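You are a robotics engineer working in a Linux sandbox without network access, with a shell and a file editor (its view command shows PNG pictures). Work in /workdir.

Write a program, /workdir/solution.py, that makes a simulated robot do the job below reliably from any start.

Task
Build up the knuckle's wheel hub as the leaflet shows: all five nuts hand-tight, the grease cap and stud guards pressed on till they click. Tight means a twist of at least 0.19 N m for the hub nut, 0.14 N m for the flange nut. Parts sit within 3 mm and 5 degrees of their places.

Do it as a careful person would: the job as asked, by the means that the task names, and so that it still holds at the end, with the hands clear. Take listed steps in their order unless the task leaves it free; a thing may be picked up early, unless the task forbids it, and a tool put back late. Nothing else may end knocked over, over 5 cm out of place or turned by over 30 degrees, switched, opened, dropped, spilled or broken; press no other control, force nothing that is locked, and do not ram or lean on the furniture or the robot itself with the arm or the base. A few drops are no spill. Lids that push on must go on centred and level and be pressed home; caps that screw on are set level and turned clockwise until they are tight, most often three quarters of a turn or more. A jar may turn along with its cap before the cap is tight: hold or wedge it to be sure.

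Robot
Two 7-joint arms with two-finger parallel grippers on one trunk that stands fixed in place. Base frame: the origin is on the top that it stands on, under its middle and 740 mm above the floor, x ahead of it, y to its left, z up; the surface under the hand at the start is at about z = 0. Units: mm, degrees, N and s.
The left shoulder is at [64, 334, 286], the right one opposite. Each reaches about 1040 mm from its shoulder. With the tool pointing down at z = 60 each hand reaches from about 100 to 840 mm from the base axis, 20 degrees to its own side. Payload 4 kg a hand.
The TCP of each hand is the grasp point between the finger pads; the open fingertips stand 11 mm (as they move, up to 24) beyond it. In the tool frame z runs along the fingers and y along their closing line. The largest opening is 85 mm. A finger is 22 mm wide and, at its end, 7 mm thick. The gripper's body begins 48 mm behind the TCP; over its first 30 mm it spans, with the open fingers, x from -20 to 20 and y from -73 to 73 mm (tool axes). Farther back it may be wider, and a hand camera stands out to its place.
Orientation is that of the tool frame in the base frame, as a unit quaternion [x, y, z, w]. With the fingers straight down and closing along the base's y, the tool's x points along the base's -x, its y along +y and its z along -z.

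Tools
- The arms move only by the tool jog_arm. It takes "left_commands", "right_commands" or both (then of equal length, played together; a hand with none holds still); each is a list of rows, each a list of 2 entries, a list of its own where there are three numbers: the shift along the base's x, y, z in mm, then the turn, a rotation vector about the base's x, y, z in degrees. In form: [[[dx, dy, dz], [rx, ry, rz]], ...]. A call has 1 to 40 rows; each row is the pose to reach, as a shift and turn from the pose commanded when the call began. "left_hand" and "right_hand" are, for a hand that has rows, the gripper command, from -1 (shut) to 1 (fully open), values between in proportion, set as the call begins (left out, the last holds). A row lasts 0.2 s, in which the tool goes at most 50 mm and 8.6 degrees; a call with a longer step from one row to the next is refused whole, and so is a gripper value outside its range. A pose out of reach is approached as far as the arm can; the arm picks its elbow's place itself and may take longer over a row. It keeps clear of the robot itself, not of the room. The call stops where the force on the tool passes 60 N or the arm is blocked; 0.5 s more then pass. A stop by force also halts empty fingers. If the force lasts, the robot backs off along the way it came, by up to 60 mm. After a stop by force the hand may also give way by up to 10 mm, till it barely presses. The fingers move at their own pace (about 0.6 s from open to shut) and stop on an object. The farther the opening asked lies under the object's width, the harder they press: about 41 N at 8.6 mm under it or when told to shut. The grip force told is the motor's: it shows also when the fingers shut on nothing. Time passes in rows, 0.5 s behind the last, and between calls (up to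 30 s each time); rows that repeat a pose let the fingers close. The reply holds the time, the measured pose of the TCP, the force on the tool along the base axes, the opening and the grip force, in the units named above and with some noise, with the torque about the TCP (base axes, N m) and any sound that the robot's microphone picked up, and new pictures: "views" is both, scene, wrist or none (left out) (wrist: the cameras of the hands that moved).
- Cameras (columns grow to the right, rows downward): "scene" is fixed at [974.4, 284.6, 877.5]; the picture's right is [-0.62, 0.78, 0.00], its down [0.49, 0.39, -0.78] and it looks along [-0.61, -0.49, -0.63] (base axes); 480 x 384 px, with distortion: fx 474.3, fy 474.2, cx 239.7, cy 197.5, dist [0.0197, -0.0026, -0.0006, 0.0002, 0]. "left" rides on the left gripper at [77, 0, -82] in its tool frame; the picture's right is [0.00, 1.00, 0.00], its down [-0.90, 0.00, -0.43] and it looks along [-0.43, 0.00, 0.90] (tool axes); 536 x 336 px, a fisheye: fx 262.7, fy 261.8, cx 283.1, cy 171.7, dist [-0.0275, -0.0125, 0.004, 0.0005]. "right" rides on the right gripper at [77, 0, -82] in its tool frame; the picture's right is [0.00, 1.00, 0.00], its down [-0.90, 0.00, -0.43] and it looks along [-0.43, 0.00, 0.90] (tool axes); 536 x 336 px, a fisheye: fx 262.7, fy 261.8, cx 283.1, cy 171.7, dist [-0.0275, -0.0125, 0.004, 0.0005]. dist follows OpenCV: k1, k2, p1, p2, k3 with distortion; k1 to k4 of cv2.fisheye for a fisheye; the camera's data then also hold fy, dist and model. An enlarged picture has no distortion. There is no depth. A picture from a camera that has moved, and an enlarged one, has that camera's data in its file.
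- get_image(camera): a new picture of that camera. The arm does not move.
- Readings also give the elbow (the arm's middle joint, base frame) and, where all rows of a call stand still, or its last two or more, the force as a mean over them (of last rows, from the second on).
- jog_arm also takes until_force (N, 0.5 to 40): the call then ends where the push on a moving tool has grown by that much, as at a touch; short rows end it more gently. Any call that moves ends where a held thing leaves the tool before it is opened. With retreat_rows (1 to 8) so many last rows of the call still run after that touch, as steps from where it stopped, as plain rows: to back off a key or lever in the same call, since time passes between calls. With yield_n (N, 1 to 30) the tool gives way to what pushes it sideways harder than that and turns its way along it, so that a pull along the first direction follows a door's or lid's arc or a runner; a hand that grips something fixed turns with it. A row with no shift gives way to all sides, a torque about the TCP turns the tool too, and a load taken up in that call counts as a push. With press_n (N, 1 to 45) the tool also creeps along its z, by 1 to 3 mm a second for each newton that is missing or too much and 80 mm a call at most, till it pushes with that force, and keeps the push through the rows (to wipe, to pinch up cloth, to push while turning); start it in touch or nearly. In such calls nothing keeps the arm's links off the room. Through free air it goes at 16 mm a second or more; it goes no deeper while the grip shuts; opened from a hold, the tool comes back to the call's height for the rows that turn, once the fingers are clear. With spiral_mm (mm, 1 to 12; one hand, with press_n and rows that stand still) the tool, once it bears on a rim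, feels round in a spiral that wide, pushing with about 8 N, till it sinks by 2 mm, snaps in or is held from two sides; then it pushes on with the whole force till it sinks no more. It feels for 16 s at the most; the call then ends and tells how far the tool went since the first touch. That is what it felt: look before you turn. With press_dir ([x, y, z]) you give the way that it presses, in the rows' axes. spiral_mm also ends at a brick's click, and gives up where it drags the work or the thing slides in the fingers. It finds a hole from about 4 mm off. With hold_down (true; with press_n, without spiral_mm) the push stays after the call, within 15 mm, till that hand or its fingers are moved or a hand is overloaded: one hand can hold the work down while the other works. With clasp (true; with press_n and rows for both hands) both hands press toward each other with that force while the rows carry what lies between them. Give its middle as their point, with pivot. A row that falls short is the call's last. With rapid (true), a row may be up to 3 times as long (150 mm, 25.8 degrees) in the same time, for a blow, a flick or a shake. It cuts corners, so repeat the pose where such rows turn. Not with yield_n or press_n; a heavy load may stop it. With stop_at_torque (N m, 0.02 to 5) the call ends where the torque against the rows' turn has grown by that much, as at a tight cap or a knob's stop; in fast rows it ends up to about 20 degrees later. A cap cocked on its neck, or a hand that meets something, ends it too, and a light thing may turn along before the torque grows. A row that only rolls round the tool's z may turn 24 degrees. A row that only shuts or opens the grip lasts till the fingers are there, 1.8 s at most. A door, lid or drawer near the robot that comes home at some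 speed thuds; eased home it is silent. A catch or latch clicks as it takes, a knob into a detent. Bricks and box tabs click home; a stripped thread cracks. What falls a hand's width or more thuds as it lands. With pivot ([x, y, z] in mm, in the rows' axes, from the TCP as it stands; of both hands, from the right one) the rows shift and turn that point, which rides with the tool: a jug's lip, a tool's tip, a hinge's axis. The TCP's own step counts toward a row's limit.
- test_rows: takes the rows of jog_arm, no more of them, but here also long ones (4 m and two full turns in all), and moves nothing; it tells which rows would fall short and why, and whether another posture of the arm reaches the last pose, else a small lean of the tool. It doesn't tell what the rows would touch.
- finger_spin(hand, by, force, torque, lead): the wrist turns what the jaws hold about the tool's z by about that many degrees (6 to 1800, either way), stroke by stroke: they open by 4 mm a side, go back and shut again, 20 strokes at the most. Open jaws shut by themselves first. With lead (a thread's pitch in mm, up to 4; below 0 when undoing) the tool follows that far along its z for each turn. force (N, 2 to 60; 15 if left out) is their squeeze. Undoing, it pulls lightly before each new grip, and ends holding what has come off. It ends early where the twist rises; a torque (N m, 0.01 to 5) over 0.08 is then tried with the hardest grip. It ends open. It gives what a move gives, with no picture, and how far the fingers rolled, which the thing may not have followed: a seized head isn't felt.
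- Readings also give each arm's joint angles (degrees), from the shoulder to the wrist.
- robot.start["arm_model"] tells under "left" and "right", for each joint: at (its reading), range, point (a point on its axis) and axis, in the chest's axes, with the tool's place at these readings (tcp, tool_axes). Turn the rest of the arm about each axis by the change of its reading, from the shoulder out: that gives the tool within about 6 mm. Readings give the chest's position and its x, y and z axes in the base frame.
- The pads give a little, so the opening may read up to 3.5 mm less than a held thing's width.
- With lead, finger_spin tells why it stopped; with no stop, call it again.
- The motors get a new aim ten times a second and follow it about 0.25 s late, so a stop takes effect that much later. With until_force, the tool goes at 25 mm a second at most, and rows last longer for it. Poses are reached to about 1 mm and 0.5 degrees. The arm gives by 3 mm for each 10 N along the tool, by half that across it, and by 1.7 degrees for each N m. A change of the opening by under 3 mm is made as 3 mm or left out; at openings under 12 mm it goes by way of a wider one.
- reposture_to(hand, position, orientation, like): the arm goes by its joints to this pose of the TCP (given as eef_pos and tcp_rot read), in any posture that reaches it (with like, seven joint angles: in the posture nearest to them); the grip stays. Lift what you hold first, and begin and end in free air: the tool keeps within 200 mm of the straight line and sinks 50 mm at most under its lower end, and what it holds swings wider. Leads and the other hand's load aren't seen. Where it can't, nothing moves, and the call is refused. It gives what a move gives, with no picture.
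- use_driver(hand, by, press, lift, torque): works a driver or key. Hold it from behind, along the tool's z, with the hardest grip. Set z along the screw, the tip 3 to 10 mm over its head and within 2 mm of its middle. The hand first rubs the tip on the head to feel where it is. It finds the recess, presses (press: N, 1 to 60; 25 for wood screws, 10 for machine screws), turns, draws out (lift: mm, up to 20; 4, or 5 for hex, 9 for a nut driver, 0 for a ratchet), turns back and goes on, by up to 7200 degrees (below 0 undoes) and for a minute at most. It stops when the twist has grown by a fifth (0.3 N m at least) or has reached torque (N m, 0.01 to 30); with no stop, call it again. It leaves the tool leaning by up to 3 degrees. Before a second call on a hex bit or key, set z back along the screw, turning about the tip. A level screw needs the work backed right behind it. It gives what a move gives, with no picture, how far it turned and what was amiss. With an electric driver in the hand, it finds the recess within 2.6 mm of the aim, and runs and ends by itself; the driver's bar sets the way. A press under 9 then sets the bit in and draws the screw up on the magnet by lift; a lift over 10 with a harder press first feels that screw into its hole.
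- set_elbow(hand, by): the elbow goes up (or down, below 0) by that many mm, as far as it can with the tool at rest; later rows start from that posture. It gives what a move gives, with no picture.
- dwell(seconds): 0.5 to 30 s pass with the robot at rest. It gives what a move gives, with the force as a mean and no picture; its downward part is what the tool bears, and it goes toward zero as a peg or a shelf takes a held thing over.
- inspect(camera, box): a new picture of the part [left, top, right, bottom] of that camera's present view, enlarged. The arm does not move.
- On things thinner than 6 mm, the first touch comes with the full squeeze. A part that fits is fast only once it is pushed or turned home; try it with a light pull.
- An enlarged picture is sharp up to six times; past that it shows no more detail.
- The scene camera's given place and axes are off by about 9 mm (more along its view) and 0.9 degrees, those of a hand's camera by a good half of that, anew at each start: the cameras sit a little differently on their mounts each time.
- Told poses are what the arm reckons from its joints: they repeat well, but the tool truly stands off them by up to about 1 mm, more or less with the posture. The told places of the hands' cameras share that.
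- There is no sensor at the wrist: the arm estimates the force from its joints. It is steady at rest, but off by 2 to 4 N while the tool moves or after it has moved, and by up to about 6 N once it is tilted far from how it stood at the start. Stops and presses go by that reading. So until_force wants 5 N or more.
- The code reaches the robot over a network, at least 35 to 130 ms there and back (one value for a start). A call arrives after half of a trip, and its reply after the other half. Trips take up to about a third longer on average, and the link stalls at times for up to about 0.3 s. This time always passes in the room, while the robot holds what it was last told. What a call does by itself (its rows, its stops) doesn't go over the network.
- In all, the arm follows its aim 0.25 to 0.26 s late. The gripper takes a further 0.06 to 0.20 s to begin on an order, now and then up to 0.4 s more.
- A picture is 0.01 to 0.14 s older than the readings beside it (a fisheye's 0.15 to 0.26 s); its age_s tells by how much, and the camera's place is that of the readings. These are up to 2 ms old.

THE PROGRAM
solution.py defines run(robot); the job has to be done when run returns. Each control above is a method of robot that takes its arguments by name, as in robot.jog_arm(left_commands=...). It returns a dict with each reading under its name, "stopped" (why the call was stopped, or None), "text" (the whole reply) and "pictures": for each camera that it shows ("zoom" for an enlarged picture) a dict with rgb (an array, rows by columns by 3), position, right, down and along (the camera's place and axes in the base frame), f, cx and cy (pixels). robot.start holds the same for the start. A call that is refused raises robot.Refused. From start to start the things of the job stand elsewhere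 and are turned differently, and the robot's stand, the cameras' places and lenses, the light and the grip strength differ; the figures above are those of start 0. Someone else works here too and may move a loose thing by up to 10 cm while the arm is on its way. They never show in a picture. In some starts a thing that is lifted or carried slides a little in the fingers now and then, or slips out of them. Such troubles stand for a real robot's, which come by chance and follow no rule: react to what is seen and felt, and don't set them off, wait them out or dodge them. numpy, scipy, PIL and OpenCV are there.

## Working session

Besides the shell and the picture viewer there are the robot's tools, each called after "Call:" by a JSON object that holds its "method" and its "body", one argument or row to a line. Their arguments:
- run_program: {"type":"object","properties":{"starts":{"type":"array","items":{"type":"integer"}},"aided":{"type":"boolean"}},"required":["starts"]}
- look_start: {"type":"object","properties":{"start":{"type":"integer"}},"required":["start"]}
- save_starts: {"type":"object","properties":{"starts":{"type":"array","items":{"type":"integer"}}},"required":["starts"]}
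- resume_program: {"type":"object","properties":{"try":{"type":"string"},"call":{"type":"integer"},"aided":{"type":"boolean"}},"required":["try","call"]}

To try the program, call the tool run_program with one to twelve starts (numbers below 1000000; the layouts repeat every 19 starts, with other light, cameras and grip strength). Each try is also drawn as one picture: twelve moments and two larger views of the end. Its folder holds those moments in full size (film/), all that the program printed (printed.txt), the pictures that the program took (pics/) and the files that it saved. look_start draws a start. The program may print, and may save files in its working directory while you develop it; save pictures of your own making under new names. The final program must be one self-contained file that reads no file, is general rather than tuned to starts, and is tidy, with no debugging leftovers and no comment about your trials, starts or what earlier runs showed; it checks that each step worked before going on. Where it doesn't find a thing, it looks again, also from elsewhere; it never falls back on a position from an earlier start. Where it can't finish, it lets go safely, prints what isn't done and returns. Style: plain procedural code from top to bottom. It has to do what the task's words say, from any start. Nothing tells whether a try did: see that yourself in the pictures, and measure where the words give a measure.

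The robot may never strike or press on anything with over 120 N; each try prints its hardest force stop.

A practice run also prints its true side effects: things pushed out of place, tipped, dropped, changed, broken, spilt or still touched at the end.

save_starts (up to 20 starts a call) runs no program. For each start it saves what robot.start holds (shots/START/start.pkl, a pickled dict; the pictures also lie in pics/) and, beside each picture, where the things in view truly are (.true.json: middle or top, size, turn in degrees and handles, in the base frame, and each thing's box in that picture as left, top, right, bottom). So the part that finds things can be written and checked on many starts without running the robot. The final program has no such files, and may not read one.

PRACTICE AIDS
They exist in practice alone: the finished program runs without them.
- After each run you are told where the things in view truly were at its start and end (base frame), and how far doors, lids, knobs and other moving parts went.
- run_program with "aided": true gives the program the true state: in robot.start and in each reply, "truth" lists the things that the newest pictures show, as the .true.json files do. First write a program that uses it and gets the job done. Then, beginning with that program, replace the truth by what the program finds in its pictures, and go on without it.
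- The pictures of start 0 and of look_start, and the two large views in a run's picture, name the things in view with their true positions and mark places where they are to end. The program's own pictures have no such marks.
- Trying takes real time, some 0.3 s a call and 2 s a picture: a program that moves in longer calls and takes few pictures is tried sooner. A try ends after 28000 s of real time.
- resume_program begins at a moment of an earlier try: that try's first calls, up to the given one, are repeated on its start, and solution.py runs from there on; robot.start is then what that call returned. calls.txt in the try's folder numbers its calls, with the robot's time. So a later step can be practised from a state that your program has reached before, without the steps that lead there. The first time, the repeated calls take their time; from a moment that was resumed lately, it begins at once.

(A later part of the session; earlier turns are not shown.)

```bash
cd /workdir; cat src/30_knuckle.py src/35_finding.py
```

```text
# ---------------------------------------------------------------- finding the knuckle, and the camera's true mount

# The hand's turn and lean, the camera's distance, and the ray of the tool along which the spindle shows.
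KNUCKLE_VIEWS = [(-100, 0, 190, (-0.3, 0, 0.954)), (-30, 0, 260, (0, 0.45, 0.893)), (0, 0, 190, (-0.33, 0, 0.944)),
                 (0, 0, 260, (0, -0.45, 0.893)), (60, 20, 200, (-0.3, 0, 0.954)), (140, 0, 190, (-0.3, 0, 0.954))]


def spot_knuckle(view):
    """The pose of the knuckle by its spindle and studs, or None."""
    camera = view['pose']
    below = camera[:3, 3] + camera[:3, :3] @ [*((268 - view['centre']) / view['f']), 1] * (camera[2, 3] - 260)
    guesses = []
    for yaw in range(-12, 13, 3):
        poses, scores = sweep(view, SPINDLE, upright(0, 0, 0, yaw), grid(below, 130, 1.2), view['fingers'])
        guesses += [(scores[k], poses[k]) for k in (0, 5)]
    fits = [fit(view, SPINDLE, pose, [4, 4, 6, 1, 1, 2], view['fingers'])
            for _, pose in sorted(guesses, key=lambda guess: -guess[0])[:5]]
    pose, agreement = max(fits, key=lambda result: result[1])
    return pose if agreement > 0.4 else None


def solve_mount(sightings, knuckle):
    """The camera's mount and the knuckle's pose that explain all sightings (tool pose, knuckle in the camera)."""
    def guess(x):
        return (world['mount'] @ frame(x[:3], Rot.from_rotvec(x[3:6], degrees=True).as_matrix()),
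                upright(knuckle[0, 3] + x[6], knuckle[1, 3] + x[7], x[8], heading(knuckle[:3, 0]) + x[9]))

    def misses(x):
        mount, pose = guess(x)
        errors = [np.linalg.inv(pose) @ hand @ mount @ seen for hand, seen in sightings]
        return np.concatenate([np.r_[(placed(e, 260 * Z) - 260 * Z) / [0.4, 0.4, 0.6],
                                     Rot.from_matrix(e[:3, :3]).as_rotvec(degrees=True) / [0.2, 0.2, 0.1]]
                               for e in errors] + [x / [6, 6, 6, 1, 1, 1, 20, 20, 0.3, 3]])

    return guess(least_squares(misses, np.zeros(10), loss='soft_l1').x)


def find_knuckle():
    """Finds the knuckle, and from several views of its spindle the camera's true mount."""
    for x, y in ((310, -255), (310, -410), (310, -100), (430, -300), (310, -560)):
        visit(frame([x, y, 470], facing_down(0)))
        first = look(box=[153, 0, 413, 215])
        knuckle = spot_knuckle(first)
        if knuckle is not None:
            break
    else:
        raise RuntimeError('the knuckle is not to be seen')
    sightings = [(first['tool'], np.linalg.inv(first['pose']) @ knuckle)]
    for yaw, lean, distance, ray in KNUCKLE_VIEWS:
        pose = camera_pose(placed(knuckle, 260 * Z), distance, facing_down(yaw, lean), ray)
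        arrive(arc(tool(), pose) + [pose] * 2, within=5)
        view = look(placed(knuckle, SPINDLE['hull'] * [1.25, 1.25, 1]))
        seen = sweep(view, SPINDLE, knuckle, grid([0, 0], 16, 0.6), view['fingers'])[0][0]
        for reach in (3, 1):
            seen, agreement = fit(view, SPINDLE, seen, [4, 4, 6, 1, 1, 1], view['fingers'], reach)
        if agreement > 0.3:
            sightings.append((view['tool'], np.linalg.inv(view['pose']) @ seen))
            world['mount'], knuckle = solve_mount(sightings, knuckle)
    if len(sightings) < 4:
        raise RuntimeError('the spindle does not show clearly enough')
    world['knuckle'] = knuckle
    return first


# ---------------------------------------------------------------- finding the loose things

LARGE = ('shield', 'bearing', 'hub')
SEARCHES = [('grey', LARGE), ('grey', ('cap', 'flange nut') + FIXTURES), ('bright', ('washer',)),
            ('gold', ('bush', 'hub nut', 'guard')), ('red', ('seal',)), ('blue', ('sensor',))]


def bench_under(view, pixels):
    """Where the rays through the pixels meet the bench."""
    camera = view['pose']
    rays = np.concatenate([(pixels - view['centre']) / view['f'], np.ones_like(pixels[..., :1])], -1) @ camera[:3, :3].T
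    return camera[:2, 3] + rays[..., :2] * camera[2, 3] / np.maximum(-rays[..., 2:], 0.3)


def pixels_of(view):
    rows, columns = view['rgb'].shape[:2]
    return np.stack(np.meshgrid(np.arange(columns), np.arange(rows)), -1).astype(float)


def hues(view):
    """Redness, yellowness and brightness of each pixel."""
    return view['tone'] @ np.array([[1, 0, 1 / 3], [-1, 1, 1 / 3], [0, -1, 1 / 3]], np.float32)


def blocked(view):
    """The pixels in which the bench is out of sight for good."""
    spots = bench_under(view, pixels_of(view))
    beyond = ((spots < BENCH[0]) | (spots > BENCH[1])).any(2)
    bodies = [(KNUCKLE, world['knuckle']), (SPINDLE, world['knuckle']), (TRUNK, np.eye(4))]
    bodies += [(SHAPES[part['kind']], part['pose']) for part in fitted]
    return np.any([beyond, view['fingers']] + [shape_mask(view, *body) for body in bodies], 0)


def learn_wood(view):
    """Takes the bench's colour as the measure for all other colours."""
    world['wood'] = np.median(hues(view)[~blocked(view) & ~shape_mask(view, PLATE, world['knuckle'])], 0)


def colours(view):
    if 'colours' not in view:
        red, yellow, bright = (hues(view) - world['wood']).transpose(2, 0, 1)
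        grey = (yellow < -0.09) & (yellow > -0.45) & (red > -0.3)
        view['colours'] = {'grey': grey, 'bright': grey & (bright > -0.22),
                           'gold': (yellow > 0.13) & (red < 0.35), 'yellow': yellow > 0.4,
                           'red': (red > 0.2) & (yellow < 0.2), 'blue': yellow < -0.42}
    return view['colours']


def resting_axes(shape, tilt):
    """The ways in which a thing can lie at a tilt, in steps fine enough for matching its outline."""
    period = shape['period'] if tilt % 180 == 0 else 360
    count = max(1, round(period / np.clip(700 / shape['size'].max(), 6, 20)))
    return [turn(Z, yaw) @ turn(Y, tilt) for yaw in np.linspace(0, period, count, False)]


def laid(shape, axes, spot, level):
    """The pose of a thing that rests at that level with its middle over the spot."""
    return frame([*(spot - (axes @ shape['middle'])[:2]), level - (shape['hull'] @ axes[2]).min()], axes)


def stencil(shape, pose, eye, cell):
    """The thing's outline as the eye sees it on the bench, weighted against a band round it, and its corner."""
    points = placed(pose, shape['painted'])
    flat = eye[:2] + (points[:, :2] - eye[:2]) * eye[2] / (eye[2] - points[:, 2:])
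    corner = flat.min(0) - 2 * cell
    cells = np.round((flat - corner) / cell).astype(int)
    inner = np.zeros(cells.max(0) + 3, np.uint8)
    inner[cells[:, 0], cells[:, 1]] = 1
    inner = cv2.morphologyEx(inner, cv2.MORPH_CLOSE, np.ones((3, 3)))
    band = cv2.dilate(inner, np.ones((5, 5))) - inner
    return (inner / inner.sum() - band / band.sum()).astype(np.float32), corner


def likeness(view, shape, axes, spot, level, signs, cell, half):
    """The pose within half of the spot whose outline best matches the signed colour mask, and how well (up to 1)."""
    eye = view['pose'][:3, 3]
    pose = laid(shape, axes, spot, level)
    weights, corner = stencil(shape, pose, eye, cell)
    count = int(half / cell)
    low = corner - count * cell
    to_view = np.array([[view['f'], 0, view['centre'][0]], [0, view['f'], view['centre'][1]], [0, 0, 1]]) @ view['pose'][:3, :3].T
    patch = cv2.warpPerspective(signs, to_view @ np.c_[cell * Y, cell * X, [*low, 0] - eye],
                                (weights.shape[1] + 2 * count, weights.shape[0] + 2 * count), flags=cv2.WARP_INVERSE_MAP | 1)
    scores = cv2.matchTemplate(patch, weights, cv2.TM_CCORR)
    best = np.array(np.unravel_index(scores.argmax(), scores.shape))
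    shrink = 1 - placed(pose, shape['middle'])[2] / eye[2]
    return shifted(pose, [*((best - count) * cell * shrink), 0]), float(scores.max())


def level_at(spot):
    """The height on which a thing with its middle over the spot rests."""
    for thing in things:
        if 'level' in SHAPES[thing['kind']] and np.linalg.norm(thing['pose'][:2, 3] - spot) < 20:
            return SHAPES[thing['kind']]['level']
    return 10.0 * solid_at(PLATE, placed(np.linalg.inv(world['knuckle']), [[*spot, 5]]))[0]


def outline_match(view, shape, pose, hidden):
    """How well the thing's colour fills its outline and ends there, up to 1."""
    scale = view['f'] / np.linalg.norm(placed(pose, shape['middle']) - view['pose'][:3, 3])
    lumps = [placed(pose, lump) for lump in shape['lumps'] if lump[:, 2].max() > shape.get('bare', 0)]
    band = outline_mask(view, lumps, int(1 + 2.5 * scale)) & ~outline_mask(view, lumps, 1) & ~hidden
    colour = colours(view)[shape['colour']]
    filled = lookup(np.where(hidden, np.nan, colour), project(view, placed(pose, shape['painted'])), np.nan)
    return np.nansum(filled) / (np.isfinite(filled).sum() + 1) - (colour & band).sum() / (band.sum() + 1)


def share_in_sight(view, shape, pose, hidden):
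    return 1 - lookup(hidden, project(view, placed(pose, shape['filling'][::5])), True).mean()


def snapped(view, shape, pose, hidden):
    """The pose nearby, shifted and turned a little, at which the edges of a large thing agree best."""
    side = np.cross(Z, pose[:3, 2])
    tilts = (-10, -5, 0, 5, 10) if np.linalg.norm(side) > 0.2 else (0,)
    spins = [yaw * Z + 0.8 * tilt * side + roll * pose[:3, 2] for yaw in (-8, -4, 0, 4, 8) for tilt in tilts for roll in tilts]
    return sweep(view, shape, pose, grid([0, 0], 10, 1.25), hidden, spins)[0][0]


def examine(view, kind, pose, hidden):
    """Fits a resting thing to the view. Its score is about 1.6 where it is right and under 1.25 where it is wrong."""
    shape = SHAPES[kind]
    tipped = 10 < angle_between(pose[:3, 2], Z) < 170
    pose, agreement = fit(view, shape, pose, [4, 4, 4, 8, 8, 10] if tipped else [4, 4, 2, 0.3, 0.3, 10], hidden, 3.0)
    shown = share_in_sight(view, shape, pose, hidden)
    distance = np.linalg.norm(placed(pose, shape['middle']) - view['pose'][:3, 3])
    outline = outline_match(view, shape, pose, hidden)
    return dict(kind=kind, pose=pose, score=agreement + outline - 0.08 * (pose[2, 2] < 0.9), outline=outline,
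                shown=shown, sharpness=shown ** 3 / distance)


def guesses_for(view, kind, blob, hidden):
    """The likeliest poses of a thing of that kind in a blob of its colour, one or two for each way to rest."""
    shape, eye = SHAPES[kind], view['pose'][:3, 3]
    spots = bench_under(view, np.argwhere(blob)[:, ::-1].astype(float))
    extent = np.ptp(spots, axis=0).max()
    if extent < 0.6 * shape['size'][:2].max():
        return []
    spot = eye[:2] + ((spots.min(0) + spots.max(0)) / 2 - eye[:2]) * (1 - shape['size'][2] / 2 / eye[2])
    cell = max(1.5, shape['size'].max() / 40)
    signs = np.where(hidden, 0, (blob & colours(view)[shape['colour']]) - 0.5).astype(np.float32)
    signs = cv2.GaussianBlur(signs, (0, 0), 0.3 * cell * view['f'] / eye[2])
    guesses = []
    for tilt in shape['rests']:
        rough = [likeness(view, shape, axes, spot, 0.0, signs, cell, extent / 2) for axes in resting_axes(shape, tilt)]
        for pose, _ in sorted(rough, key=lambda guess: -guess[1])[:3]:
            middle = placed(pose, shape['middle'])[:2]
            guesses.append(likeness(view, shape, pose[:3, :3], middle, level_at(middle), signs, cell, 10))
    best = max(score for _, score in guesses)
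    poses = [pose for pose, score in guesses if score > max(0.38, best - 0.15)]
    return [snapped(view, shape, pose, hidden) for pose in poses] if shape['size'].max() > 80 else poses


def blobs_of(view, colour, hidden):
    mask = cv2.morphologyEx((colours(view)[colour] & ~hidden).astype(np.uint8), cv2.MORPH_OPEN, np.ones((4, 4)))
    count, labels, sizes, _ = cv2.connectedComponentsWithStats(cv2.dilate(mask, np.ones((3, 3))))
    least = 130 * (view['f'] / view['pose'][2, 3]) ** 2
    return [labels == k for k in range(1, count) if sizes[k, cv2.CC_STAT_AREA] > least]


def explain(view, blob, kinds, hidden, rivals=()):
    """The thing that accounts for most of a blob, or None."""
    found = [examine(view, kind, pose, hidden) for kind in kinds for pose in guesses_for(view, kind, blob, hidden)]
    return max([thing for thing in [*found, *rivals] if thing['score'] > 1.3 and thing['shown'] > 0.6], default=None,
               key=lambda thing: (thing['score'] - 1.2) * thing['shown']
               * np.sqrt(shape_mask(view, SHAPES[thing['kind']], thing['pose']).sum()))


def forget(thing):
    things[:] = [other for other in things if other is not thing]


def top_of(thing):
    return placed(thing['pose'], SHAPES[thing['kind']]['hull'])[:, 2].max()


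def overlap(thing, other):
    """The share of a thing that lies inside another one."""
    points = placed(np.linalg.inv(other['pose']) @ thing['pose'], SHAPES[thing['kind']]['filling'][::5])
    return solid_at(SHAPES[other['kind']], points).mean()


def covered(view, kinds):
    """What is out of sight or already accounted for, when things of these kinds are sought."""
    hidden = view['blocked'].copy()
    for thing in things:
        if thing['kind'] in LARGE + kinds or not (kinds == LARGE or thing['kind'] in FIXTURES):
            hidden |= shape_mask(view, SHAPES[thing['kind']], thing['pose'])
    return hidden


def check_known(view):
    """Drops the things that are no longer where they were, and looks anew at those that now show more sharply."""
    hidden = view['blocked']
    for thing in sorted(things, key=top_of, reverse=True):
        shape = SHAPES[thing['kind']]
        if share_in_sight(view, shape, thing['pose'], hidden) > 0.75:
            again = examine(view, thing['kind'], thing['pose'], hidden)
            sharper = again['sharpness'] > 1.1 * thing['sharpness']
            if again['score'] < (0.8 if thing['kind'] in FIXTURES else 1.1) and (sharper or again['outline'] < 0.25):
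                forget(thing)
                continue
            if sharper or again['score'] > thing['score'] + 0.15:
                kinds = next(kinds for _, kinds in SEARCHES if thing['kind'] in kinds)
                blob = shape_mask(view, shape, again['pose'], 8) & ~hidden
                thing.update(explain(view, blob, kinds, hidden, [again]) or {})
        hidden = hidden | shape_mask(view, SHAPES[thing['kind']], thing['pose'])


def take_stock(view):
    """Brings the list of things up to date with a view."""
    view['blocked'] = blocked(view)
    check_known(view)
    for colour, kinds in SEARCHES:
        blobs = blobs_of(view, colour, covered(view, kinds))
        while blobs:
            blob = blobs.pop()
            thing = explain(view, blob, kinds, covered(view, kinds))
            if thing and all(overlap(thing, other) < 0.25 or other['score'] < thing['score'] for other in things):
                things[:] = [other for other in things if overlap(other, thing) < 0.25] + [thing]
                blobs += blobs_of(view, colour, covered(view, kinds) | ~blob)
```

```bash
cd /workdir; cat src/40_planning.py
```

```text
# ---------------------------------------------------------------- planning grasps and ways

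def surroundings(skip=None):
    """Points on everything that the arm must keep clear of, from low to high."""
    bodies = [(shape, world['knuckle']) for shape in (KNUCKLE, SPINDLE, PLATE)]
    bodies += [(TRUNK, np.eye(4)), (IDLE_ARM, frame(shoulder() * [1, -1, 1]))]
    bodies += [(SHAPES[thing['kind']], thing['pose']) for thing in things + fitted if thing is not skip]
    points = np.vstack([placed(pose, shape['skin']) for shape, pose in bodies])
    points = points[np.argsort(points[:, 2])]
    tall = points[(points[:, 2] > 150) & (np.hypot(*(points - shoulder())[:, :2].T) > 80)]
    return dict(points=points, tree=cKDTree(points), tall=cKDTree(tall))


def box_corners(pose, boxes):
    return placed(pose, [(x, y, z) for box in boxes for x in box[:, 0] for y in box[:, 1] for z in box[:, 2]])


def hand_room(pose, width, points):
    """The least distance of the hand from the points, less an allowance for all but the fingers; 20 at most."""
    boxes = gripper_boxes(width)
    lows = pose[2, 3] + (boxes * pose[2, :3]).min(1).sum(1)
    allowance = 4.0 * (boxes[:, 1, 2] < -10)
    local = (points[np.searchsorted(points[:, 2], lows.min() - 24):] - pose[:3, 3]) @ pose[:3, :3]
    local = local[(np.abs(local[:, 1]) < 100) & (np.abs(local[:, 0] - 22) < 105) & (local[:, 2] > -WRIST_TO_TCP)]
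    room = min(20.0, lows[allowance > 0].min() - 4, np.hypot(*local[local[:, 2] < -95, :2].T).min(initial=99) - 48)
    for (low, high), spare in zip(boxes, allowance):
        near = local[(local[:, 2] > low[2] - 24) & (local[:, 2] < high[2] + 24)]
        outside = np.maximum(np.maximum(low - near, near - high), 0)
        room = min(room, np.sqrt(np.einsum('ij,ij->i', outside, outside).min(initial=999)) - spare)
    return room


def arm_room(pose, scene, load):
    """The lesser of the room to the joint limits (degrees) and of the arm's links to tall things and the load (mm)."""
    angles, margin = joints_for(pose)
    if margin <= 0:
        return margin
    elbow = shoulder() + UPPER_ARM * turn(Z, INWARD[world['hand']] * angles[0]) @ turn(Y, angles[1]) @ Z
    links = np.vstack([np.linspace(shoulder(), elbow, 14)[3:], np.linspace(elbow, wrist_of(pose), 12)])
    room = min(margin - 3, scene['tall'].query(links, distance_upper_bound=100)[0].min() - 56)
    return room if load is None else min(room, cdist(links, placed(pose, load[::4])).min(initial=200) - 85)


def crowding(room):
    """The cost of passing with so little room."""
    return np.inf if room < 1 else max(0.0, 6 / room - 0.5)


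def way_cost(poses, width, scene, load=None, bound=np.inf):
    """The cost of the tightest place on a way. A load is a cloud of points in the tool's frame."""
    cost = 0.0
    for pose in poses[::4] + poses[2::4] + poses[1::2]:
        room = min(arm_room(pose, scene, load), hand_room(pose, width, scene['points']))
        if load is not None:
            room = min(room, scene['tree'].query(placed(pose, load), distance_upper_bound=30)[0].min(initial=30) - 2)
        cost = max(cost, crowding(room))
        if cost >= bound:
            return np.inf
    return cost


def load_of(kind, held):
    skin = SHAPES[kind]['skin']
    return placed(held, skin[::1 + len(skin) // 500])


def way_out(grasp, kind, held, scene, bound, outlet=None):
    """The best way up from a grasp to its perch, and its cost. Its first three steps lift the part, which comes off
    the knuckle by its outlet; then it may draw back or aside."""
    width, load = GRIPS[kind][2] + 10, load_of(kind, held)
    back = [-far * grasp[:3, 2] for far in (70, 130)]
    sides = [np.r_[side, up] for far, up in ((50, 25), (110, 25), (30, 150)) for side in circle(far, 8)]
    starts = [(30 * Z if outlet is None else outlet, [np.zeros(3), *back, *sides])]
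    if outlet is None and level_at((grasp @ held)[:2, 3]) != SHAPES['hub holder']['level']:
        starts += [(up * Z, back) for up in (12, 3)]
    free = load[scene['tree'].query(placed(grasp, load))[0] > 8] if outlet is None else None
    least = way_cost([grasp], width, scene, bound=bound)
    best = None
    for up, escapes in starts if least < bound else ():
        lift = [shifted(grasp, up * k / 3) for k in (1, 2, 3)]
        lifting = max(least, way_cost(lift, width, scene, free, bound))
        for escape in escapes:
            extra = np.linalg.norm(escape) / 300 + max(0, 25 - np.linalg.norm(up)) / 30
            if lifting + extra >= bound:
                continue
            aside = line(lift[-1], shifted(lift[-1], escape), 15)
            rest = aside[-1:] + arc(aside[-1], perch(aside[-1]), 22)
            cost = max(lifting, way_cost(aside[:-1], width, scene, free, bound - extra))
            cost = max(cost, way_cost(rest, width, scene, load, (bound - extra) * np.isfinite(cost))) + extra
            if cost < bound:
                best, bound = [grasp] + lift + aside[:-1] + rest, cost
    return best, bound


def grasps_of(thing):
    """Tool poses that hold a thing without touching what it rests on, each with a cost for being awkward."""
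    tips, waist, width, places = GRIPS[thing['kind']]
    floor = 1.0 + 10.0 * (level_at(placed(thing['pose'], SHAPES[thing['kind']]['middle'])[:2]) == 10)
    fingers, back = gripper_boxes(width)[:4], frame((11 - tip_reach(width)) * Z)
    grasps = []
    for (x, y, yaw), lean in product(places, range(-180, 180, 5)):
        axes = facing_down(yaw, lean)
        slant = angle_between(thing['pose'][:3, :3] @ axes[:, 2], -Z)
        if slant > 68 or abs(thing['pose'][2, :3] @ axes[:, 1]) > 0.2:
            continue
        from_above = thing['pose'][2, 2] > 0.35 and abs(lean) < 70
        height = tips + 11 * (abs(axes[2, 2]) + abs(axes[2, 0])) if from_above else waist
        pads = thing['pose'] @ frame([x, y, height], axes)
        rise = max(0.0, floor - box_corners(pads @ back, fingers)[:, 2].min())
        off_centre = abs(wrapped(heading([x, y]) - 130)) / 60 if x or y else 0.0
        off_flats = abs(wrapped(yaw - 30, 60)) / 30 if thing['kind'] in NUTS else 0.0
        cost = slant / 60 + max(0, slant - 50) / 10 + abs(lean) / 25 + 0.3 * (lean != 0) + off_centre + off_flats
        pads = shifted(pads, rise * Z)
        if rise < 12:
            grasps.append((cost, pads @ back))
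        if rise < 12 and from_above and thing['kind'] not in LARGE:
            up = thing['pose'][:3, 2]
            others = [shifted(pads, side * np.cross(pads[:3, 1], up)) for side in (5, -5)]
            others += [shifted(pads, 0.7 * (waist - tips) * up)]
            others += [shifted(pads, 3 * up) @ frame(axes=turn(X, cant)) for cant in (12, -12) if width < 25]
            grasps += [(cost + 1.5, other @ back) for other in others]
    return grasps


def shortfall(kind, held):
    """How far above its seat a part must stay for the fingers to keep off what lies round the seat."""
    tips, _, width, _ = GRIPS[kind]
    return max(0.0, tips - 1 - box_corners(np.linalg.inv(held), gripper_boxes(width)[:2])[:, 2].min())


def hover_height(seat):
    """How far above its seat a part is clear of the spindle, the stud or the hole that takes it."""
    on_spindle = np.linalg.norm(seat[:2, 3] - world['knuckle'][:2, 3]) < 10
    return 300 - seat[2, 3] if on_spindle else 30.0


def way_in(kind, seat, held, scene, roll=0.0):
    """The best way up from a seat with the part held like this and the wrist near that roll, the seat as turned
    for it, and the cost."""
    width = GRIPS[kind][2] + 8
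    options = []
    for spin in range(0, 360, SHAPES[kind]['period'] if kind in LARGE else 15) if held[2, 2] < -0.6 else ():
        turned = seat @ upright(0, 0, 0, spin)
        low = turned @ upright(0, 0, shortfall(kind, held)) @ np.linalg.inv(held)
        options.append((abs(arm_terms(low)[5] - roll) / 400 + angle_between(low[:3, 2], -Z) / 200, turned, low))
    best, bound = (None, None), 6.0
    for extra, turned, low in sorted(options, key=lambda option: option[0]):
        if extra >= bound:
            break
        rise = line(low, turned @ upright(0, 0, hover_height(seat)) @ np.linalg.inv(held), 15)
        cost = way_cost([low] + rise, width, scene, bound=4 * (bound - extra)) / 4
        rest = arc(rise[-1], perch(rise[-1]), 30)
        cost = extra + max(cost, way_cost(rest, width, scene, load_of(kind, held), (bound - extra) * np.isfinite(cost)))
        if cost < bound:
            best, bound = ([low] + rise + rest, turned), cost
    return *best, bound


def plan_pick(thing, seat, allowed):
    """The best way up from a grasp of a thing, or None. Grasps that also serve for its seat (if any) come first."""
    kind, scene = thing['kind'], surroundings(thing)
    own = placed(thing['pose'], SHAPES[kind]['skin'])
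    own = own[np.argsort(own[:, 2])]
    options = [(cost + abs(arm_terms(grasp)[5]) / 1000, grasp) for cost, grasp in grasps_of(thing)]
    best, bound, seat_costs = None, 30.0, {}
    for cost, grasp in sorted(options, key=lambda option: option[0]):
        if cost + min(seat_costs.values(), default=0) >= bound - 0.05:
            break
        held = np.linalg.inv(grasp) @ thing['pose']
        if joints_for(grasp)[1] < 4 or not allowed(grasp) or hand_room(grasp, GRIPS[kind][2] + 10, own) < 0.3:
            continue
        way, tightness = way_out(grasp, kind, held, scene, bound - cost, thing.get('outlet'))
        if way is None:
            continue
        key = tuple(np.round(held[:3, :3] if kind in LARGE else held[:3, 2], 1).ravel())
        if key not in seat_costs:
            seat_costs[key] = 0.0 if seat is None else way_in(kind, seat, held, scene)[2]
        if cost + tightness + seat_costs[key] < bound:
            best, bound = way, cost + tightness + seat_costs[key]
    return best


def plan_set_down(kind, held):
    """The way up from a free spot of the bench where the held part can rest as upright as may be, or None."""
    shape, scene = SHAPES[kind], surroundings()
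    spots = np.array([(x, y) for x in range(160, 440, 25) for y in range(-760, 260, 25)], float)
    room = np.minimum(cKDTree(scene['points'][:, :2]).query(spots)[0], BENCH[1, 0] - spots[:, 0])
    merit = np.minimum(room, 70 + shape['size'].max() / 2) - 0.04 * np.linalg.norm(spots - tool()[:2, 3], axis=1)
    fingers = box_corners(np.linalg.inv(held), gripper_boxes(GRIPS[kind][2] + 10)[:4])
    for tilt in sorted({*shape['rests'], *(-tilt for tilt in shape['rests'])}, key=abs):
        axes = turn(Y, tilt) @ tipping(FLIP @ held[:3, 2], Z) @ FLIP @ held[:3, :3]
        drop = max(0.0, (shape['hull'] @ axes[2]).min() - (fingers @ axes[2]).min())
        for spot in spots[np.argsort(-merit)[:60:4]] if (axes @ held[2, :3])[2] < -0.55 and drop < 20 else ():
            for yaw in sorted(range(-180, 180, 30), key=lambda yaw: abs(wrapped(yaw - heading(tool()[:3, 0])))):
                rest = laid(shape, turn(Z, yaw) @ axes, spot, drop)
                next_grasp = frame([*spot, 40], facing_down(heading(-rest[:3, 2]), -45 * (0 < abs(tilt) < 180)))
                way = way_cost([next_grasp], 50, scene) < 0.1 and way_out(rest @ np.linalg.inv(held), kind, held, scene, 0.3)[0]
                if way:
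                    return way
    return None


def plan_carry(kind, held, way, goal):
    """A short and low way for the held part: from a pose of the way that it comes up by, over an apex to the goal."""
    scene, load, width = surroundings(), load_of(kind, held), GRIPS[kind][2] + 2
    options = []
    for k, above, part, turned in product({*range(0, len(way), 3), len(way) - 1}, (10, 30, 60, 110, 200, 330),
                                          (1.0, 0.8, 0.6, 0.4, 0.2, 0.0), (1.0, 0.5, 0.0)):
        over = shifted(goal, above * Z)
        apex = np.r_[way[k][:2, 3] + part * (over[:2, 3] - way[k][:2, 3]), max(over[2, 3], way[k][2, 3])]
        corners = np.array([way[0][:3, 3], way[k][:3, 3], apex, over[:3, 3], goal[:3, 3]])
        heights = (corners[1:, 2] + corners[:-1, 2]) / 2 + 2 * np.maximum(corners[1:, 0] - 430, 0)
        if apex[2] < 480:
            options.append((np.linalg.norm(np.diff(corners, axis=0), axis=1) @ heights - turned, k, apex, over, turned))
    for _, k, apex, over, turned in sorted(options, key=lambda option: option[0]):
        apex = frame(apex, pose_from((1 - turned) * arm_terms(way[k]) + turned * arm_terms(over))[:3, :3])
        if way_cost([apex, over, way[k]], width, scene, load, 0.3) < 0.3:
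            route = arc(way[k], apex, 25, straight=True) + arc(apex, over, 25, straight=True)
            if way_cost(route, width, scene, load, 0.3) < 0.3:
                return way[:k + 1] + route + line(over, goal, 25)
    return way + arc(way[-1], perch(goal)) + arc(perch(goal), goal)
```

```bash
cd /workdir; cat src/50_steps.py src/60_run.py; cat dev/harness.py dev/build.py
```

```text
# ---------------------------------------------------------------- the leaflet's steps

# The parts in their order, each with its seat in the knuckle's frame; the guards' seats turn with the hub.
STEPS = ([('bush', upright(*at, 205)) for at in EARS]
         + [('sensor', frame([-41, 87, 237], turn(Z, 114.5) @ turn(Y, 31)) @ upright(0, 0, -19)),
            ('shield', upright(0, 0, 229, 90)), ('bearing', upright(0, 0, 207, 90))]
         + [('flange nut', upright(*at, 237.3)) for at in STUDS]
         + [('seal', upright(0, 0, 251)), ('hub', upright(0, 0, 212)), ('washer', upright(0, 0, 276)),
            ('hub nut', upright(0, 0, 279)), ('cap', upright(0, 0, 276))]
         + [('guard', upright(*at, 265.5)) for at in WHEEL_STUDS])
SUNK = {'bush': 20, 'sensor': 14, 'bearing': 25, 'hub': 46}
THREAD = 9.0
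TORQUE = {'flange nut': 0.25, 'hub nut': 0.3}
CLICKING = ('cap', 'guard')


# ---------------------------------------------------------------- searching

# Places of the hand (x, y, z, turn, lean) from which its camera sees the whole bench.
SURVEY = [(480, -300, 400, 5, 5), (330, -560, 400, -40, 0), (400, -640, 400, -45, 0), (190, -640, 400, -70, 0),
          (190, -270, 400, 100, 0), (180, -90, 400, 60, 0), (170, 130, 400, 75, 0), (410, 110, 390, 52, 0),
          (430, -60, 400, 35, 0), (300, -90, 360, 80, 15)]


def survey_poses():
    return [frame([x, y, z], facing_down(yaw, lean)) for x, y, z, yaw, lean in SURVEY]


def side_poses():
    """Poses that look at the bench from other sides, and under the knuckle."""
    scene = surroundings()
    poses = [camera_pose(np.r_[at, 0], 470, facing_down(heading(at - world['knuckle'][:2, 3]), 15))
             for at in circle(100, 8, world['knuckle'][:2, 3])]
    poses += [frame([x, y, z], facing_down(yaw - 70, 10)) for x, y, z, yaw, _ in SURVEY]
    return [pose for pose in poses if way_cost([pose] + arc(pose, perch(pose)), 85, scene) < 0.1]


def scan(pose):
    visit(pose)
    take_stock(look(box=[173, 0, 393, 210]))


def loose(kind):
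    return [thing for thing in things if thing['kind'] == kind]


def missing(kind):
    """How many parts of this kind are neither fitted nor known to lie somewhere."""
    return sum(step[0] == kind for step in STEPS) - sum(part['kind'] == kind for part in things + fitted)


def search(kind):
    """Looks over the bench, outward from where the last trouble was, till no part of this kind is missing."""
    for poses in (survey_poses, side_poses):
        for pose in sorted(poses(), key=lambda pose: gap(pose, world['trouble'])[0]) if missing(kind) > 0 else ():
            scan(pose)
            if missing(kind) <= 0:
                return


def surround(kind, pose, margin):
    """Points round a part, for framing a picture."""
    hull = SHAPES[kind]['hull']
    hull = placed(pose, hull[np.hypot(hull[:, 0], hull[:, 1]) < 70])
    return np.vstack([hull + margin * side for side in (X, Y, -X, -Y)])


def on_seat(kind, seat):
    """Looks at a seat. Gives the pose of the part that stands on or over it, or None."""
    shape = dict(SHAPES[kind], sunk=SUNK.get(kind, -1))
    eye = camera_pose(placed(seat, shape['middle']), 200, facing_down(0, 10))
    visit(shifted(eye, max(0.0, 345 - eye[2, 3]) * Z))
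    view = look(surround(kind, seat, 25))
    shifts = np.vstack([grid([0, 0], 1.5, 0.75) + height * Z for height in np.arange(-3, 28, 0.75)]) @ seat[:3, :3].T
    twists = range(-30, 30, 6) if kind in NUTS else range(-45, 45, 3) if kind == 'hub' else (0,)
    guesses = [seat] + sweep(view, shape, seat, shifts, view['fingers'], np.outer(twists, seat[:3, 2]), 60)[0][::10]
    fits = [fit(view, shape, guess, [1, 1, 2, 2, 2, 4], view['fingers'], 1.5) for guess in guesses]
    pose, agreement = max(fits, key=lambda result: result[1])
    world['agreement'] = agreement
    return pose if agreement > 0.35 else None


# ---------------------------------------------------------------- taking a part and setting it down

def holds(kind):
    width = GRIPS[kind][2]
    return reading('gripper_force') > 3 and max(1.5, 0.7 * width - 1) < reading('opening') < width + 4


def release(kind):
    set_jaws(GRIPS[kind][2] + 8)
    world['held'] = None


def squared_up(kind, held):
    """How a part sits once the shutting fingers have turned it parallel to them."""
    pads = (tip_reach(GRIPS[kind][2]) - 11) * Z
    return frame(pads, tipping(held[:3, 2], held[:3, 2] * [1, 0, 1])) @ frame(-pads) @ held


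def grip(thing, way):
    """Goes gently down the last of a way, shuts the fingers on the thing and lifts it a little.
    Gives its pose in the tool's frame."""
    kind = thing['kind']
    world['tried'].append(way[0])
    forget(thing)
    if follow(way[:index_at(way, 18)][::-1] + way[:1], until_force=14):
        raise RuntimeError(f'the fingers touched something at the {kind}')
    set_jaws(0)
    if not holds(kind):
        set_jaws(GRIPS[kind][2] + 10)
        raise RuntimeError(f'the {kind} is not in the fingers')
    held = squared_up(kind, np.linalg.inv(tool()) @ thing['pose'])
    held[1, 3] = squared_up(kind, np.linalg.inv(way[0]) @ thing['pose'])[1, 3]
    world['held'] = kind, held
    arrive(way[1:4], within=5)
    return held


def pick(thing, seat, way):
    """Takes a thing, after a close look at it on the way down. Gives its pose in the tool's frame."""
    kind, first = thing['kind'], way[0]
    enter(way, index_at(way, 75), GRIPS[kind][2] + 10, within=5)
    if 'outlet' not in thing:
        take_stock(look(surround(kind, thing['pose'], 45)))
    if not any(thing is other for other in loose(kind)):
        raise RuntimeError(f'the {kind} is no longer where it was')
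    way = plan_pick(thing, seat, lambda grasp: max(gap(grasp, first)) < 22)
    if way is None:
        raise RuntimeError(f'the {kind} does not lie as it seemed')
    world['way'], near = way, index_at(way, 18)
    arrive(way[near:max(near + 1, len(way) - len(ahead(way, tool())))][::-1], within=1.0)
    return in_hand(kind, grip(thing, way))


def in_hand(kind, held):
    """Where the part truly sits in the hand. Its distance from the camera is believed only if clearly changed."""
    shape, hand = SHAPES[kind], tool()
    if not holds(kind):
        raise RuntimeError(f'the {kind} has slipped out')
    before = hand @ held
    view = look(surround(kind, before, 14))
    shifts = grid([0, 0], 9, 0.75)[:, [0, 2, 1]] @ hand[:3, :3].T
    twists = range(-30, 30, 10) if kind in NUTS else (0,)
    spins = [tilt * hand[:3, 1] + twist * before[:3, 2] for tilt in range(-15, 16, 3) for twist in twists]
    guesses = [before] + sweep(view, shape, before, shifts, view['fingers'], spins)[0][::5]
    fits = [fit(view, shape, guess, [2, 0.3, 1.5, 0.5, 3, 3], view['fingers'], 1.5, hand[:3, :3]) for guess in guesses]
    pose, agreement = max(fits, key=lambda result: result[1] - 0.01 * gap(result[0], before)[0])
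    ray = placed(pose, shape['middle']) - view['pose'][:3, 3]
    ray /= np.linalg.norm(ray)
    doubt = np.clip((placed(pose, shape['middle']) - placed(before, shape['middle'])) @ ray, -1.2, 1.2)
    held = np.linalg.inv(hand) @ shifted(pose, -doubt * ray)
    world['held'] = kind, held
    world['agreement'] = agreement
    return held


def carry(kind, held, way, goal):
    """Takes the held part to a pose on another way."""
    route = plan_carry(kind, held, ahead(world['way'], tool()), goal)
    world['way'] = route + ahead(way, goal)
    arrive(route, within=5)
    world['way'] = way


def set_down(kind, held):
    """Lays the held part on a free spot of the bench."""
    way = plan_set_down(kind, held)
    if way is None:
        raise RuntimeError(f'there is no room to set the {kind} down')
    carry(kind, held, way, way[3])
    follow(line(way[3], shifted(way[0], -2 * Z), 4), until_force=8)
    things.append(dict(kind=kind, pose=tool() @ held, score=1.3, sharpness=0.0))
    release(kind)


def untried(grasp):
    return sum(max(gap(grasp, other)) < 10 for other in world['tried']) < 2


def pass_across(thing):
    """Has the left arm move a thing to a free spot, if it can grasp it. Gives whether it did."""
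    world['hand'] = 'left'
    way = plan_pick(thing, None, untried)
    world['hand'] = 'right'
    if way:
        change_hand('left')
        enter(way, index_at(way, 18), GRIPS[thing['kind']][2] + 10, within=1.0)
        set_down(thing['kind'], grip(thing, way))
    return way is not None


def free_up(thing):
    """Takes one measure for a thing that the right hand cannot grasp: a better look, a neighbour moved aside,
    or the left arm."""
    if not thing.get('studied'):
        thing.update(studied=True, sharpness=0.0)
        for pose in sorted(side_poses(), key=lambda pose: gap(pose, thing['pose'])[0])[:2]:
            scan(pose)
        return
    if pass_across(thing):
        return
    for other in sorted(things, key=lambda other: gap(other['pose'], thing['pose'])[0]):
        if other is not thing and other['kind'] in GRIPS and gap(other['pose'], thing['pose'])[0] < 160:
            way = plan_pick(other, None, untried)
            if way:
                return set_down(other['kind'], pick(other, None, way))
    thing['studied'] = False
    raise RuntimeError(f"there is no way to grasp the {thing['kind']}")


def fetch(kind, seat):
    """Picks up a part of this kind, and gives its pose in the tool's frame; or makes one easier to grasp."""
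    search(kind)
    if not loose(kind):
        raise RuntimeError(f'no {kind} is to be seen')
    for thing in sorted(loose(kind), key=lambda thing: ('outlet' not in thing, -thing['pose'][2, 2].round(1))):
        way = plan_pick(thing, seat, untried)
        if way:
            return pick(thing, seat, way)
    return free_up(thing)


# ---------------------------------------------------------------- fitting a part

def standing(seat, pose):
    """How far a part stands above its seat and beside it, and by how much it is tilted."""
    offset = placed(np.linalg.inv(seat), pose[:3, 3])
    return offset[2], np.hypot(*offset[:2]), angle_between(seat[:3, 2], pose[:3, 2])


def insert(kind, seat, held):
    """Lowers the held part from over its seat, feeling for the hole where it catches."""
    axis = seat[:3, 2]
    hover = seat @ upright(0, 0, hover_height(seat))
    for _ in range(3):
        held = in_hand(kind, held)
        arrive(line(tool(), hover @ np.linalg.inv(held), 15) + [hover @ np.linalg.inv(held)], within=1.0)
        for feel in (True, False):
            goal = max(shortfall(kind, held), THREAD * (kind in NUTS))
            follow(line(tool(), shifted(tool(), (goal - 3 - standing(seat, tool() @ held)[0]) * axis), 4), until_force=10)
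            held = in_hand(kind, held)
            if standing(seat, tool() @ held)[0] < goal + (5 if kind in CLICKING + LARGE else 2):
                return
            if feel:
                follow([tool()] * 2, press_n=12, spiral_mm=4, press_dir=(-axis).tolist())
        arrive(line(tool(), shifted(tool(), (hover_height(seat) - standing(seat, tool() @ held)[0]) * axis), 15), within=5)
    raise RuntimeError(f'the {kind} does not go onto its seat')


def place(kind, seat, held):
    """Puts the held part on its seat, or on the bench if it needs another grasp for that."""
    way, seat, _ = way_in(kind, seat, held, surroundings(), arm_terms(tool())[5])
    if way is None:
        return set_down(kind, held)
    world['visited'] = True
    carry(kind, held, way, seat @ upright(0, 0, hover_height(seat)) @ np.linalg.inv(held))
    world['clicked'] = False
    insert(kind, seat, held)
    if kind in CLICKING:
        follow([tool()] * 10, press_n=28, press_dir=(-seat[:3, 2]).tolist())
    release(kind)


def tighten(kind, pose):
    """Takes a nut on its thread straight from above, and runs it down till it is hand-tight."""
    width = GRIPS[kind][2] + 9
    way = way_in(kind, pose, np.linalg.inv(frame([0, 0, 5.5 + tip_reach(width)], FLIP)), surroundings())[0]
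    if way is None:
        raise RuntimeError(f'the hand cannot get at the {kind}')
    enter(way, 1, width, within=1.0)
    if follow(line(way[1], way[0], 4), until_force=12):
        raise RuntimeError(f'the fingers touched something at the {kind}')
    for _ in range(5):
        if act('finger_spin', hand='right', by=1080, lead=1.5, torque=TORQUE[kind])['stopped']:
            break
    world['tight'] = 'torque asked for' in readings['text']


def advance(kind, seat):
    """Takes a step of the leaflet one stage further, by what is seen on the seat. Gives the part's pose once it is home."""
    pose = on_seat(kind, seat) if world['visited'] else None
    if pose is not None:
        height, beside, tilt = standing(seat, pose)
        fast = world['tight'] if kind in NUTS else world['clicked'] or kind not in CLICKING
        in_line = beside < 6 and tilt < max(4, 280 / SHAPES[kind]['size'].max())
        if in_line and fast and height < 3.5:
            return pose
        if in_line and kind in NUTS and height < THREAD + 3:
            return tighten(kind, frame(placed(seat, height * Z), pose[:3, :3]))
        things[:] = [thing for thing in things if 'outlet' not in thing]
        things.append(dict(kind=kind, pose=pose, outlet=max(30, hover_height(seat) - height) * seat[:3, 2],
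                           score=1.3, sharpness=0.0))
    held = fetch(kind, seat)
    return None if held is None else place(kind, seat, held)


def recover():
    """Gets the hand empty, and the right one to a perch."""
    if world['held'] and holds(world['held'][0]):
        set_down(*world['held'])
    world['held'] = None
    change_hand('right')
    leave()


def install(kind, seat):
    """Does one step of the leaflet, going on from whatever goes wrong."""
    world.update(visited=False, clicked=False, tight=False, tried=[], held=None)
    for _ in range(15):
        try:
            recover()
            pose = advance(kind, seat)
        except (RuntimeError, world['robot'].Refused) as trouble:
            print(f'Going on after trouble with the {kind}: {trouble}')
            world['trouble'] = tool()
            continue
        if pose is not None:
            twist = heading((seat[:3, :3].T @ pose[:3, :3])[:, 0]) if kind in ('hub',) + NUTS else 0.0
            fitted.append(dict(kind=kind, pose=seat @ upright(0, 0, 0, twist)))
            return
    raise RuntimeError(f'the {kind} could not be fitted')


def seat_of(kind, seat):
    """A step's seat in the base frame. The hub is looked at once more before the cap hides its middle."""
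    hub = next((part for part in fitted if part['kind'] == 'hub'), None)
    if kind == 'cap':
        pose = on_seat('hub', hub['pose'])
        if pose is not None:
            hub['pose'] = upright(*hub['pose'][:3, 3], heading(pose[:3, 0]))
    if kind == 'guard':
        return upright(*hub['pose'][:2, 3], 0, heading(hub['pose'][:3, 0])) @ seat
    return world['knuckle'] @ seat


def prepare(robot):
    axes = Rot.from_matrix(np.array([[0, 1, 0], [-0.9033, 0, -0.429], [-0.429, 0, 0.9033]]).T).as_matrix()
    world.update(mount=frame([77, 0, -82], axes), lens=robot.start['pictures']['right'])
    world['hand'] = 'left'
    reposture(parking())
    world['hand'] = 'right'
    reposture(frame([310, -255, 470], facing_down(0)))
    world['trouble'] = tool()
    learn_wood(find_knuckle())
    for pose in survey_poses():
        scan(pose)


def let_go():
    """Leaves the hands empty and clear."""
    try:
        recover()
    except (RuntimeError, world['robot'].Refused) as trouble:
        print(f'The hand could not be put away: {trouble}')
        if world['held']:
            release(world['held'][0])


def run(robot):
    world.update(robot=robot, held=None, way=[])
    readings.update(robot.start)
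    try:
        prepare(robot)
        for kind, seat in STEPS:
            install(kind, seat_of(kind, seat))
        print('The hub is built up.')
    except (RuntimeError, robot.Refused) as trouble:
        print(f'Giving up, as {trouble}. Not fitted:', ', '.join(kind for kind, _ in STEPS[len(fitted):]))
    let_go()


# ================= dev harness
import pickle,base64,time,traceback,zlib
np.set_printoptions(precision=1,suppress=True,linewidth=200)
LOGF=open('trace.txt','w'); N=[0]; T0=time.time()
_print=print
def print(*a): _print(*a,file=LOGF,flush=True)
def say(*a): _print(*a); print(*a)
_act=act
def act(control,**a):
    try: r=_act(control,**a)
    except Exception as e:
        print('REFUSED',control,e); N[0]+=1; raise
    N[0]+=1
    if control not in('inspect','get_image'):
        h=a.get('hand') or ('left' if 'left_commands' in a else 'right')
        extra={k:(np.round(v,2).tolist() if not isinstance(v,str) else v) for k,v in a.items() if not k.endswith('commands') and k not in('hand','like','position','orientation')}
        txt=' | '.join(l for l in r['text'].split('\n') if not l.startswith(('left','right','chest','clock','stops so far','truth')) and l)
        txt=txt.replace('; the commanded pose is now the measured one','')
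        print(N[0],control[:6],('L' if h=='left' else '')+str(len(a.get(h+'_commands',[]))),extra or '','t%.0f'%r['clock'],np.array(r[h+'_eef_pos']),'F',np.array(r[h+'_force']),'op',r[h+'_opening'],round(r[h+'_gripper_force']),'q3',round(r[h+'_joint angles'][2]),txt[:260])
    return r
VIEWS=[]
_look=look
def look(points=None,box=None):
    v=_look(points,box); v['n']=N[0]
    cv2.imwrite(f'v{N[0]:04d}.png',v['rgb'][...,::-1]); VIEWS.append(dict(n=N[0],f=v['f'],centre=v['centre'],tool=v['tool'],opening=v['opening'],mount=world['mount'].copy(),fits=[]))
    print(N[0],'look')
    for t in readings.get('truth',[]):
        if t['name'].endswith(world.get('kind','#')) and (t['centre'][2]>100 or t['tilt']>5) and not any(np.linalg.norm(placed(f['pose'],SHAPES[f['kind']]['middle'])-t['centre'])<4 for f in fitted): print('   TRUTH',t['name'],t['centre'],t['yaw'],t['tilt'],t['foot_top_z'])
    return v
def pp(P): return f"{P[:3,3]} yaw {heading(P[:3,0]):.1f} axis {np.degrees(P[:2,2])}"
_in_hand=in_hand
def in_hand(kind,held):
    h=_in_hand(kind,held); VIEWS[-1]['fits'].append((kind,tool()@held,tool()@h))
    d=np.linalg.inv(world['knuckle'])@tool()@h
    print('   INHAND',kind,'shift',h[:3,3]-held[:3,3],'turn',Rot.from_matrix(h[:3,:3]@held[:3,:3].T).as_rotvec(degrees=True),'rel',pp(d),'q %.2f'%world['agreement'])
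    return h
_on_seat=on_seat
def on_seat(kind,seat):
    p=_on_seat(kind,seat)
    if p is not None: VIEWS[-1]['fits'].append((kind,seat,p))
    print('   ONSEAT',kind,None if p is None else (pp(np.linalg.inv(world['knuckle'])@p),np.array(standing(seat,p))),'q %.2f'%world['agreement'])
    return p
_pick=pick
def pick(thing,seat,way):
    h=np.linalg.inv(way[0])@thing['pose']
    print('   PICK',thing['kind'],pp(thing['pose']),'tilt %.0f slant %.0f askew %.0f'%(angle_between(thing['pose'][:3,2],Z),angle_between(way[0][:3,2],-Z),angle_between(h[:3,2],-Z)))
    return _pick(thing,seat,way)
_take=take_stock
def take_stock(v):
    before={id(t):(t['kind'],t['pose']) for t in things}; keep=list(things); _take(v)
    for t in keep:
        if not any(t is o for o in things): print('   GONE',t['kind'],t['pose'][:3,3])
    for t in things:
        if id(t) not in before or before[id(t)][0]!=t['kind'] or angle_between(before[id(t)][1][:3,2],t['pose'][:3,2])>20: print('   NEW',t['kind'],t['pose'][:3,3],'tilt %.0f s %.2f'%(angle_between(t['pose'][:3,2],Z),t['score']))
    VIEWS[-1]['fits']+=[(t['kind'],t['pose'],t['pose']) for t in things]
def checkpoint(step):
    state=dict(world={k:v for k,v in world.items() if k!='robot'},things=things,fitted=fitted,step=step,n=N[0])
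    pickle.dump(state,open(f'cp{step:02d}.pkl','wb')); pickle.dump(VIEWS,open('views.pkl','wb'))
    print(f'=== step {step} call {N[0]} wall {time.time()-T0:.0f}',STEPS[step][0] if step<len(STEPS) else '')
def run(robot):
    world.update(robot=robot,held=None,way=[]); readings.update(robot.start); first=0
    try:
        if RESUME:
            s=pickle.loads(zlib.decompress(base64.b64decode(RESUME))); world.update(s['world']); things[:]=s['things']; fitted[:]=s['fitted']; first=s['step']; N[0]=s['n']
        if RESUME: fitted.extend(dict(kind=k,pose=world['knuckle']@q) for k,q in STEPS[len(fitted):first])
        else: prepare(robot)
        for step in range(first,LAST):
            checkpoint(step); kind,seat=STEPS[step]; world['kind']=kind
            if step not in SKIP: install(kind,seat_of(kind,seat))
            else: fitted.append(dict(kind=kind,pose=world['knuckle']@seat))
        checkpoint(LAST); say('finished at',readings['clock'],'wall',round(time.time()-T0))
    except Exception:
        print(traceback.format_exc()); say(traceback.format_exc()[-150:]); say('failed in step',world.get('kind'),readings['clock'])
    let_go(); pickle.dump(VIEWS,open("views.pkl","wb"))
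import sys,glob,base64,zlib,argparse
ap=argparse.ArgumentParser(); ap.add_argument('--cp'); ap.add_argument('--last',default='len(STEPS)'); ap.add_argument('--skip',default=''); ap.add_argument('--final',action='store_true'); ap.add_argument('--extra')
a=ap.parse_args()
s=''.join(open(f).read() for f in sorted(glob.glob('/workdir/src/*.py')))
if not a.final:
    s+=open('/workdir/dev/harness.py').read()
    s+=f"RESUME={base64.b64encode(zlib.compress(open(a.cp,'rb').read())).decode() if a.cp else None!r}\nLAST={a.last}\nSKIP=[{a.skip}]\n"
    if a.extra: s+=open(a.extra).read()
open('/workdir/solution.py','w').write(s); compile(s,'s','exec'); print(len(s.split('\n')),'lines')
```

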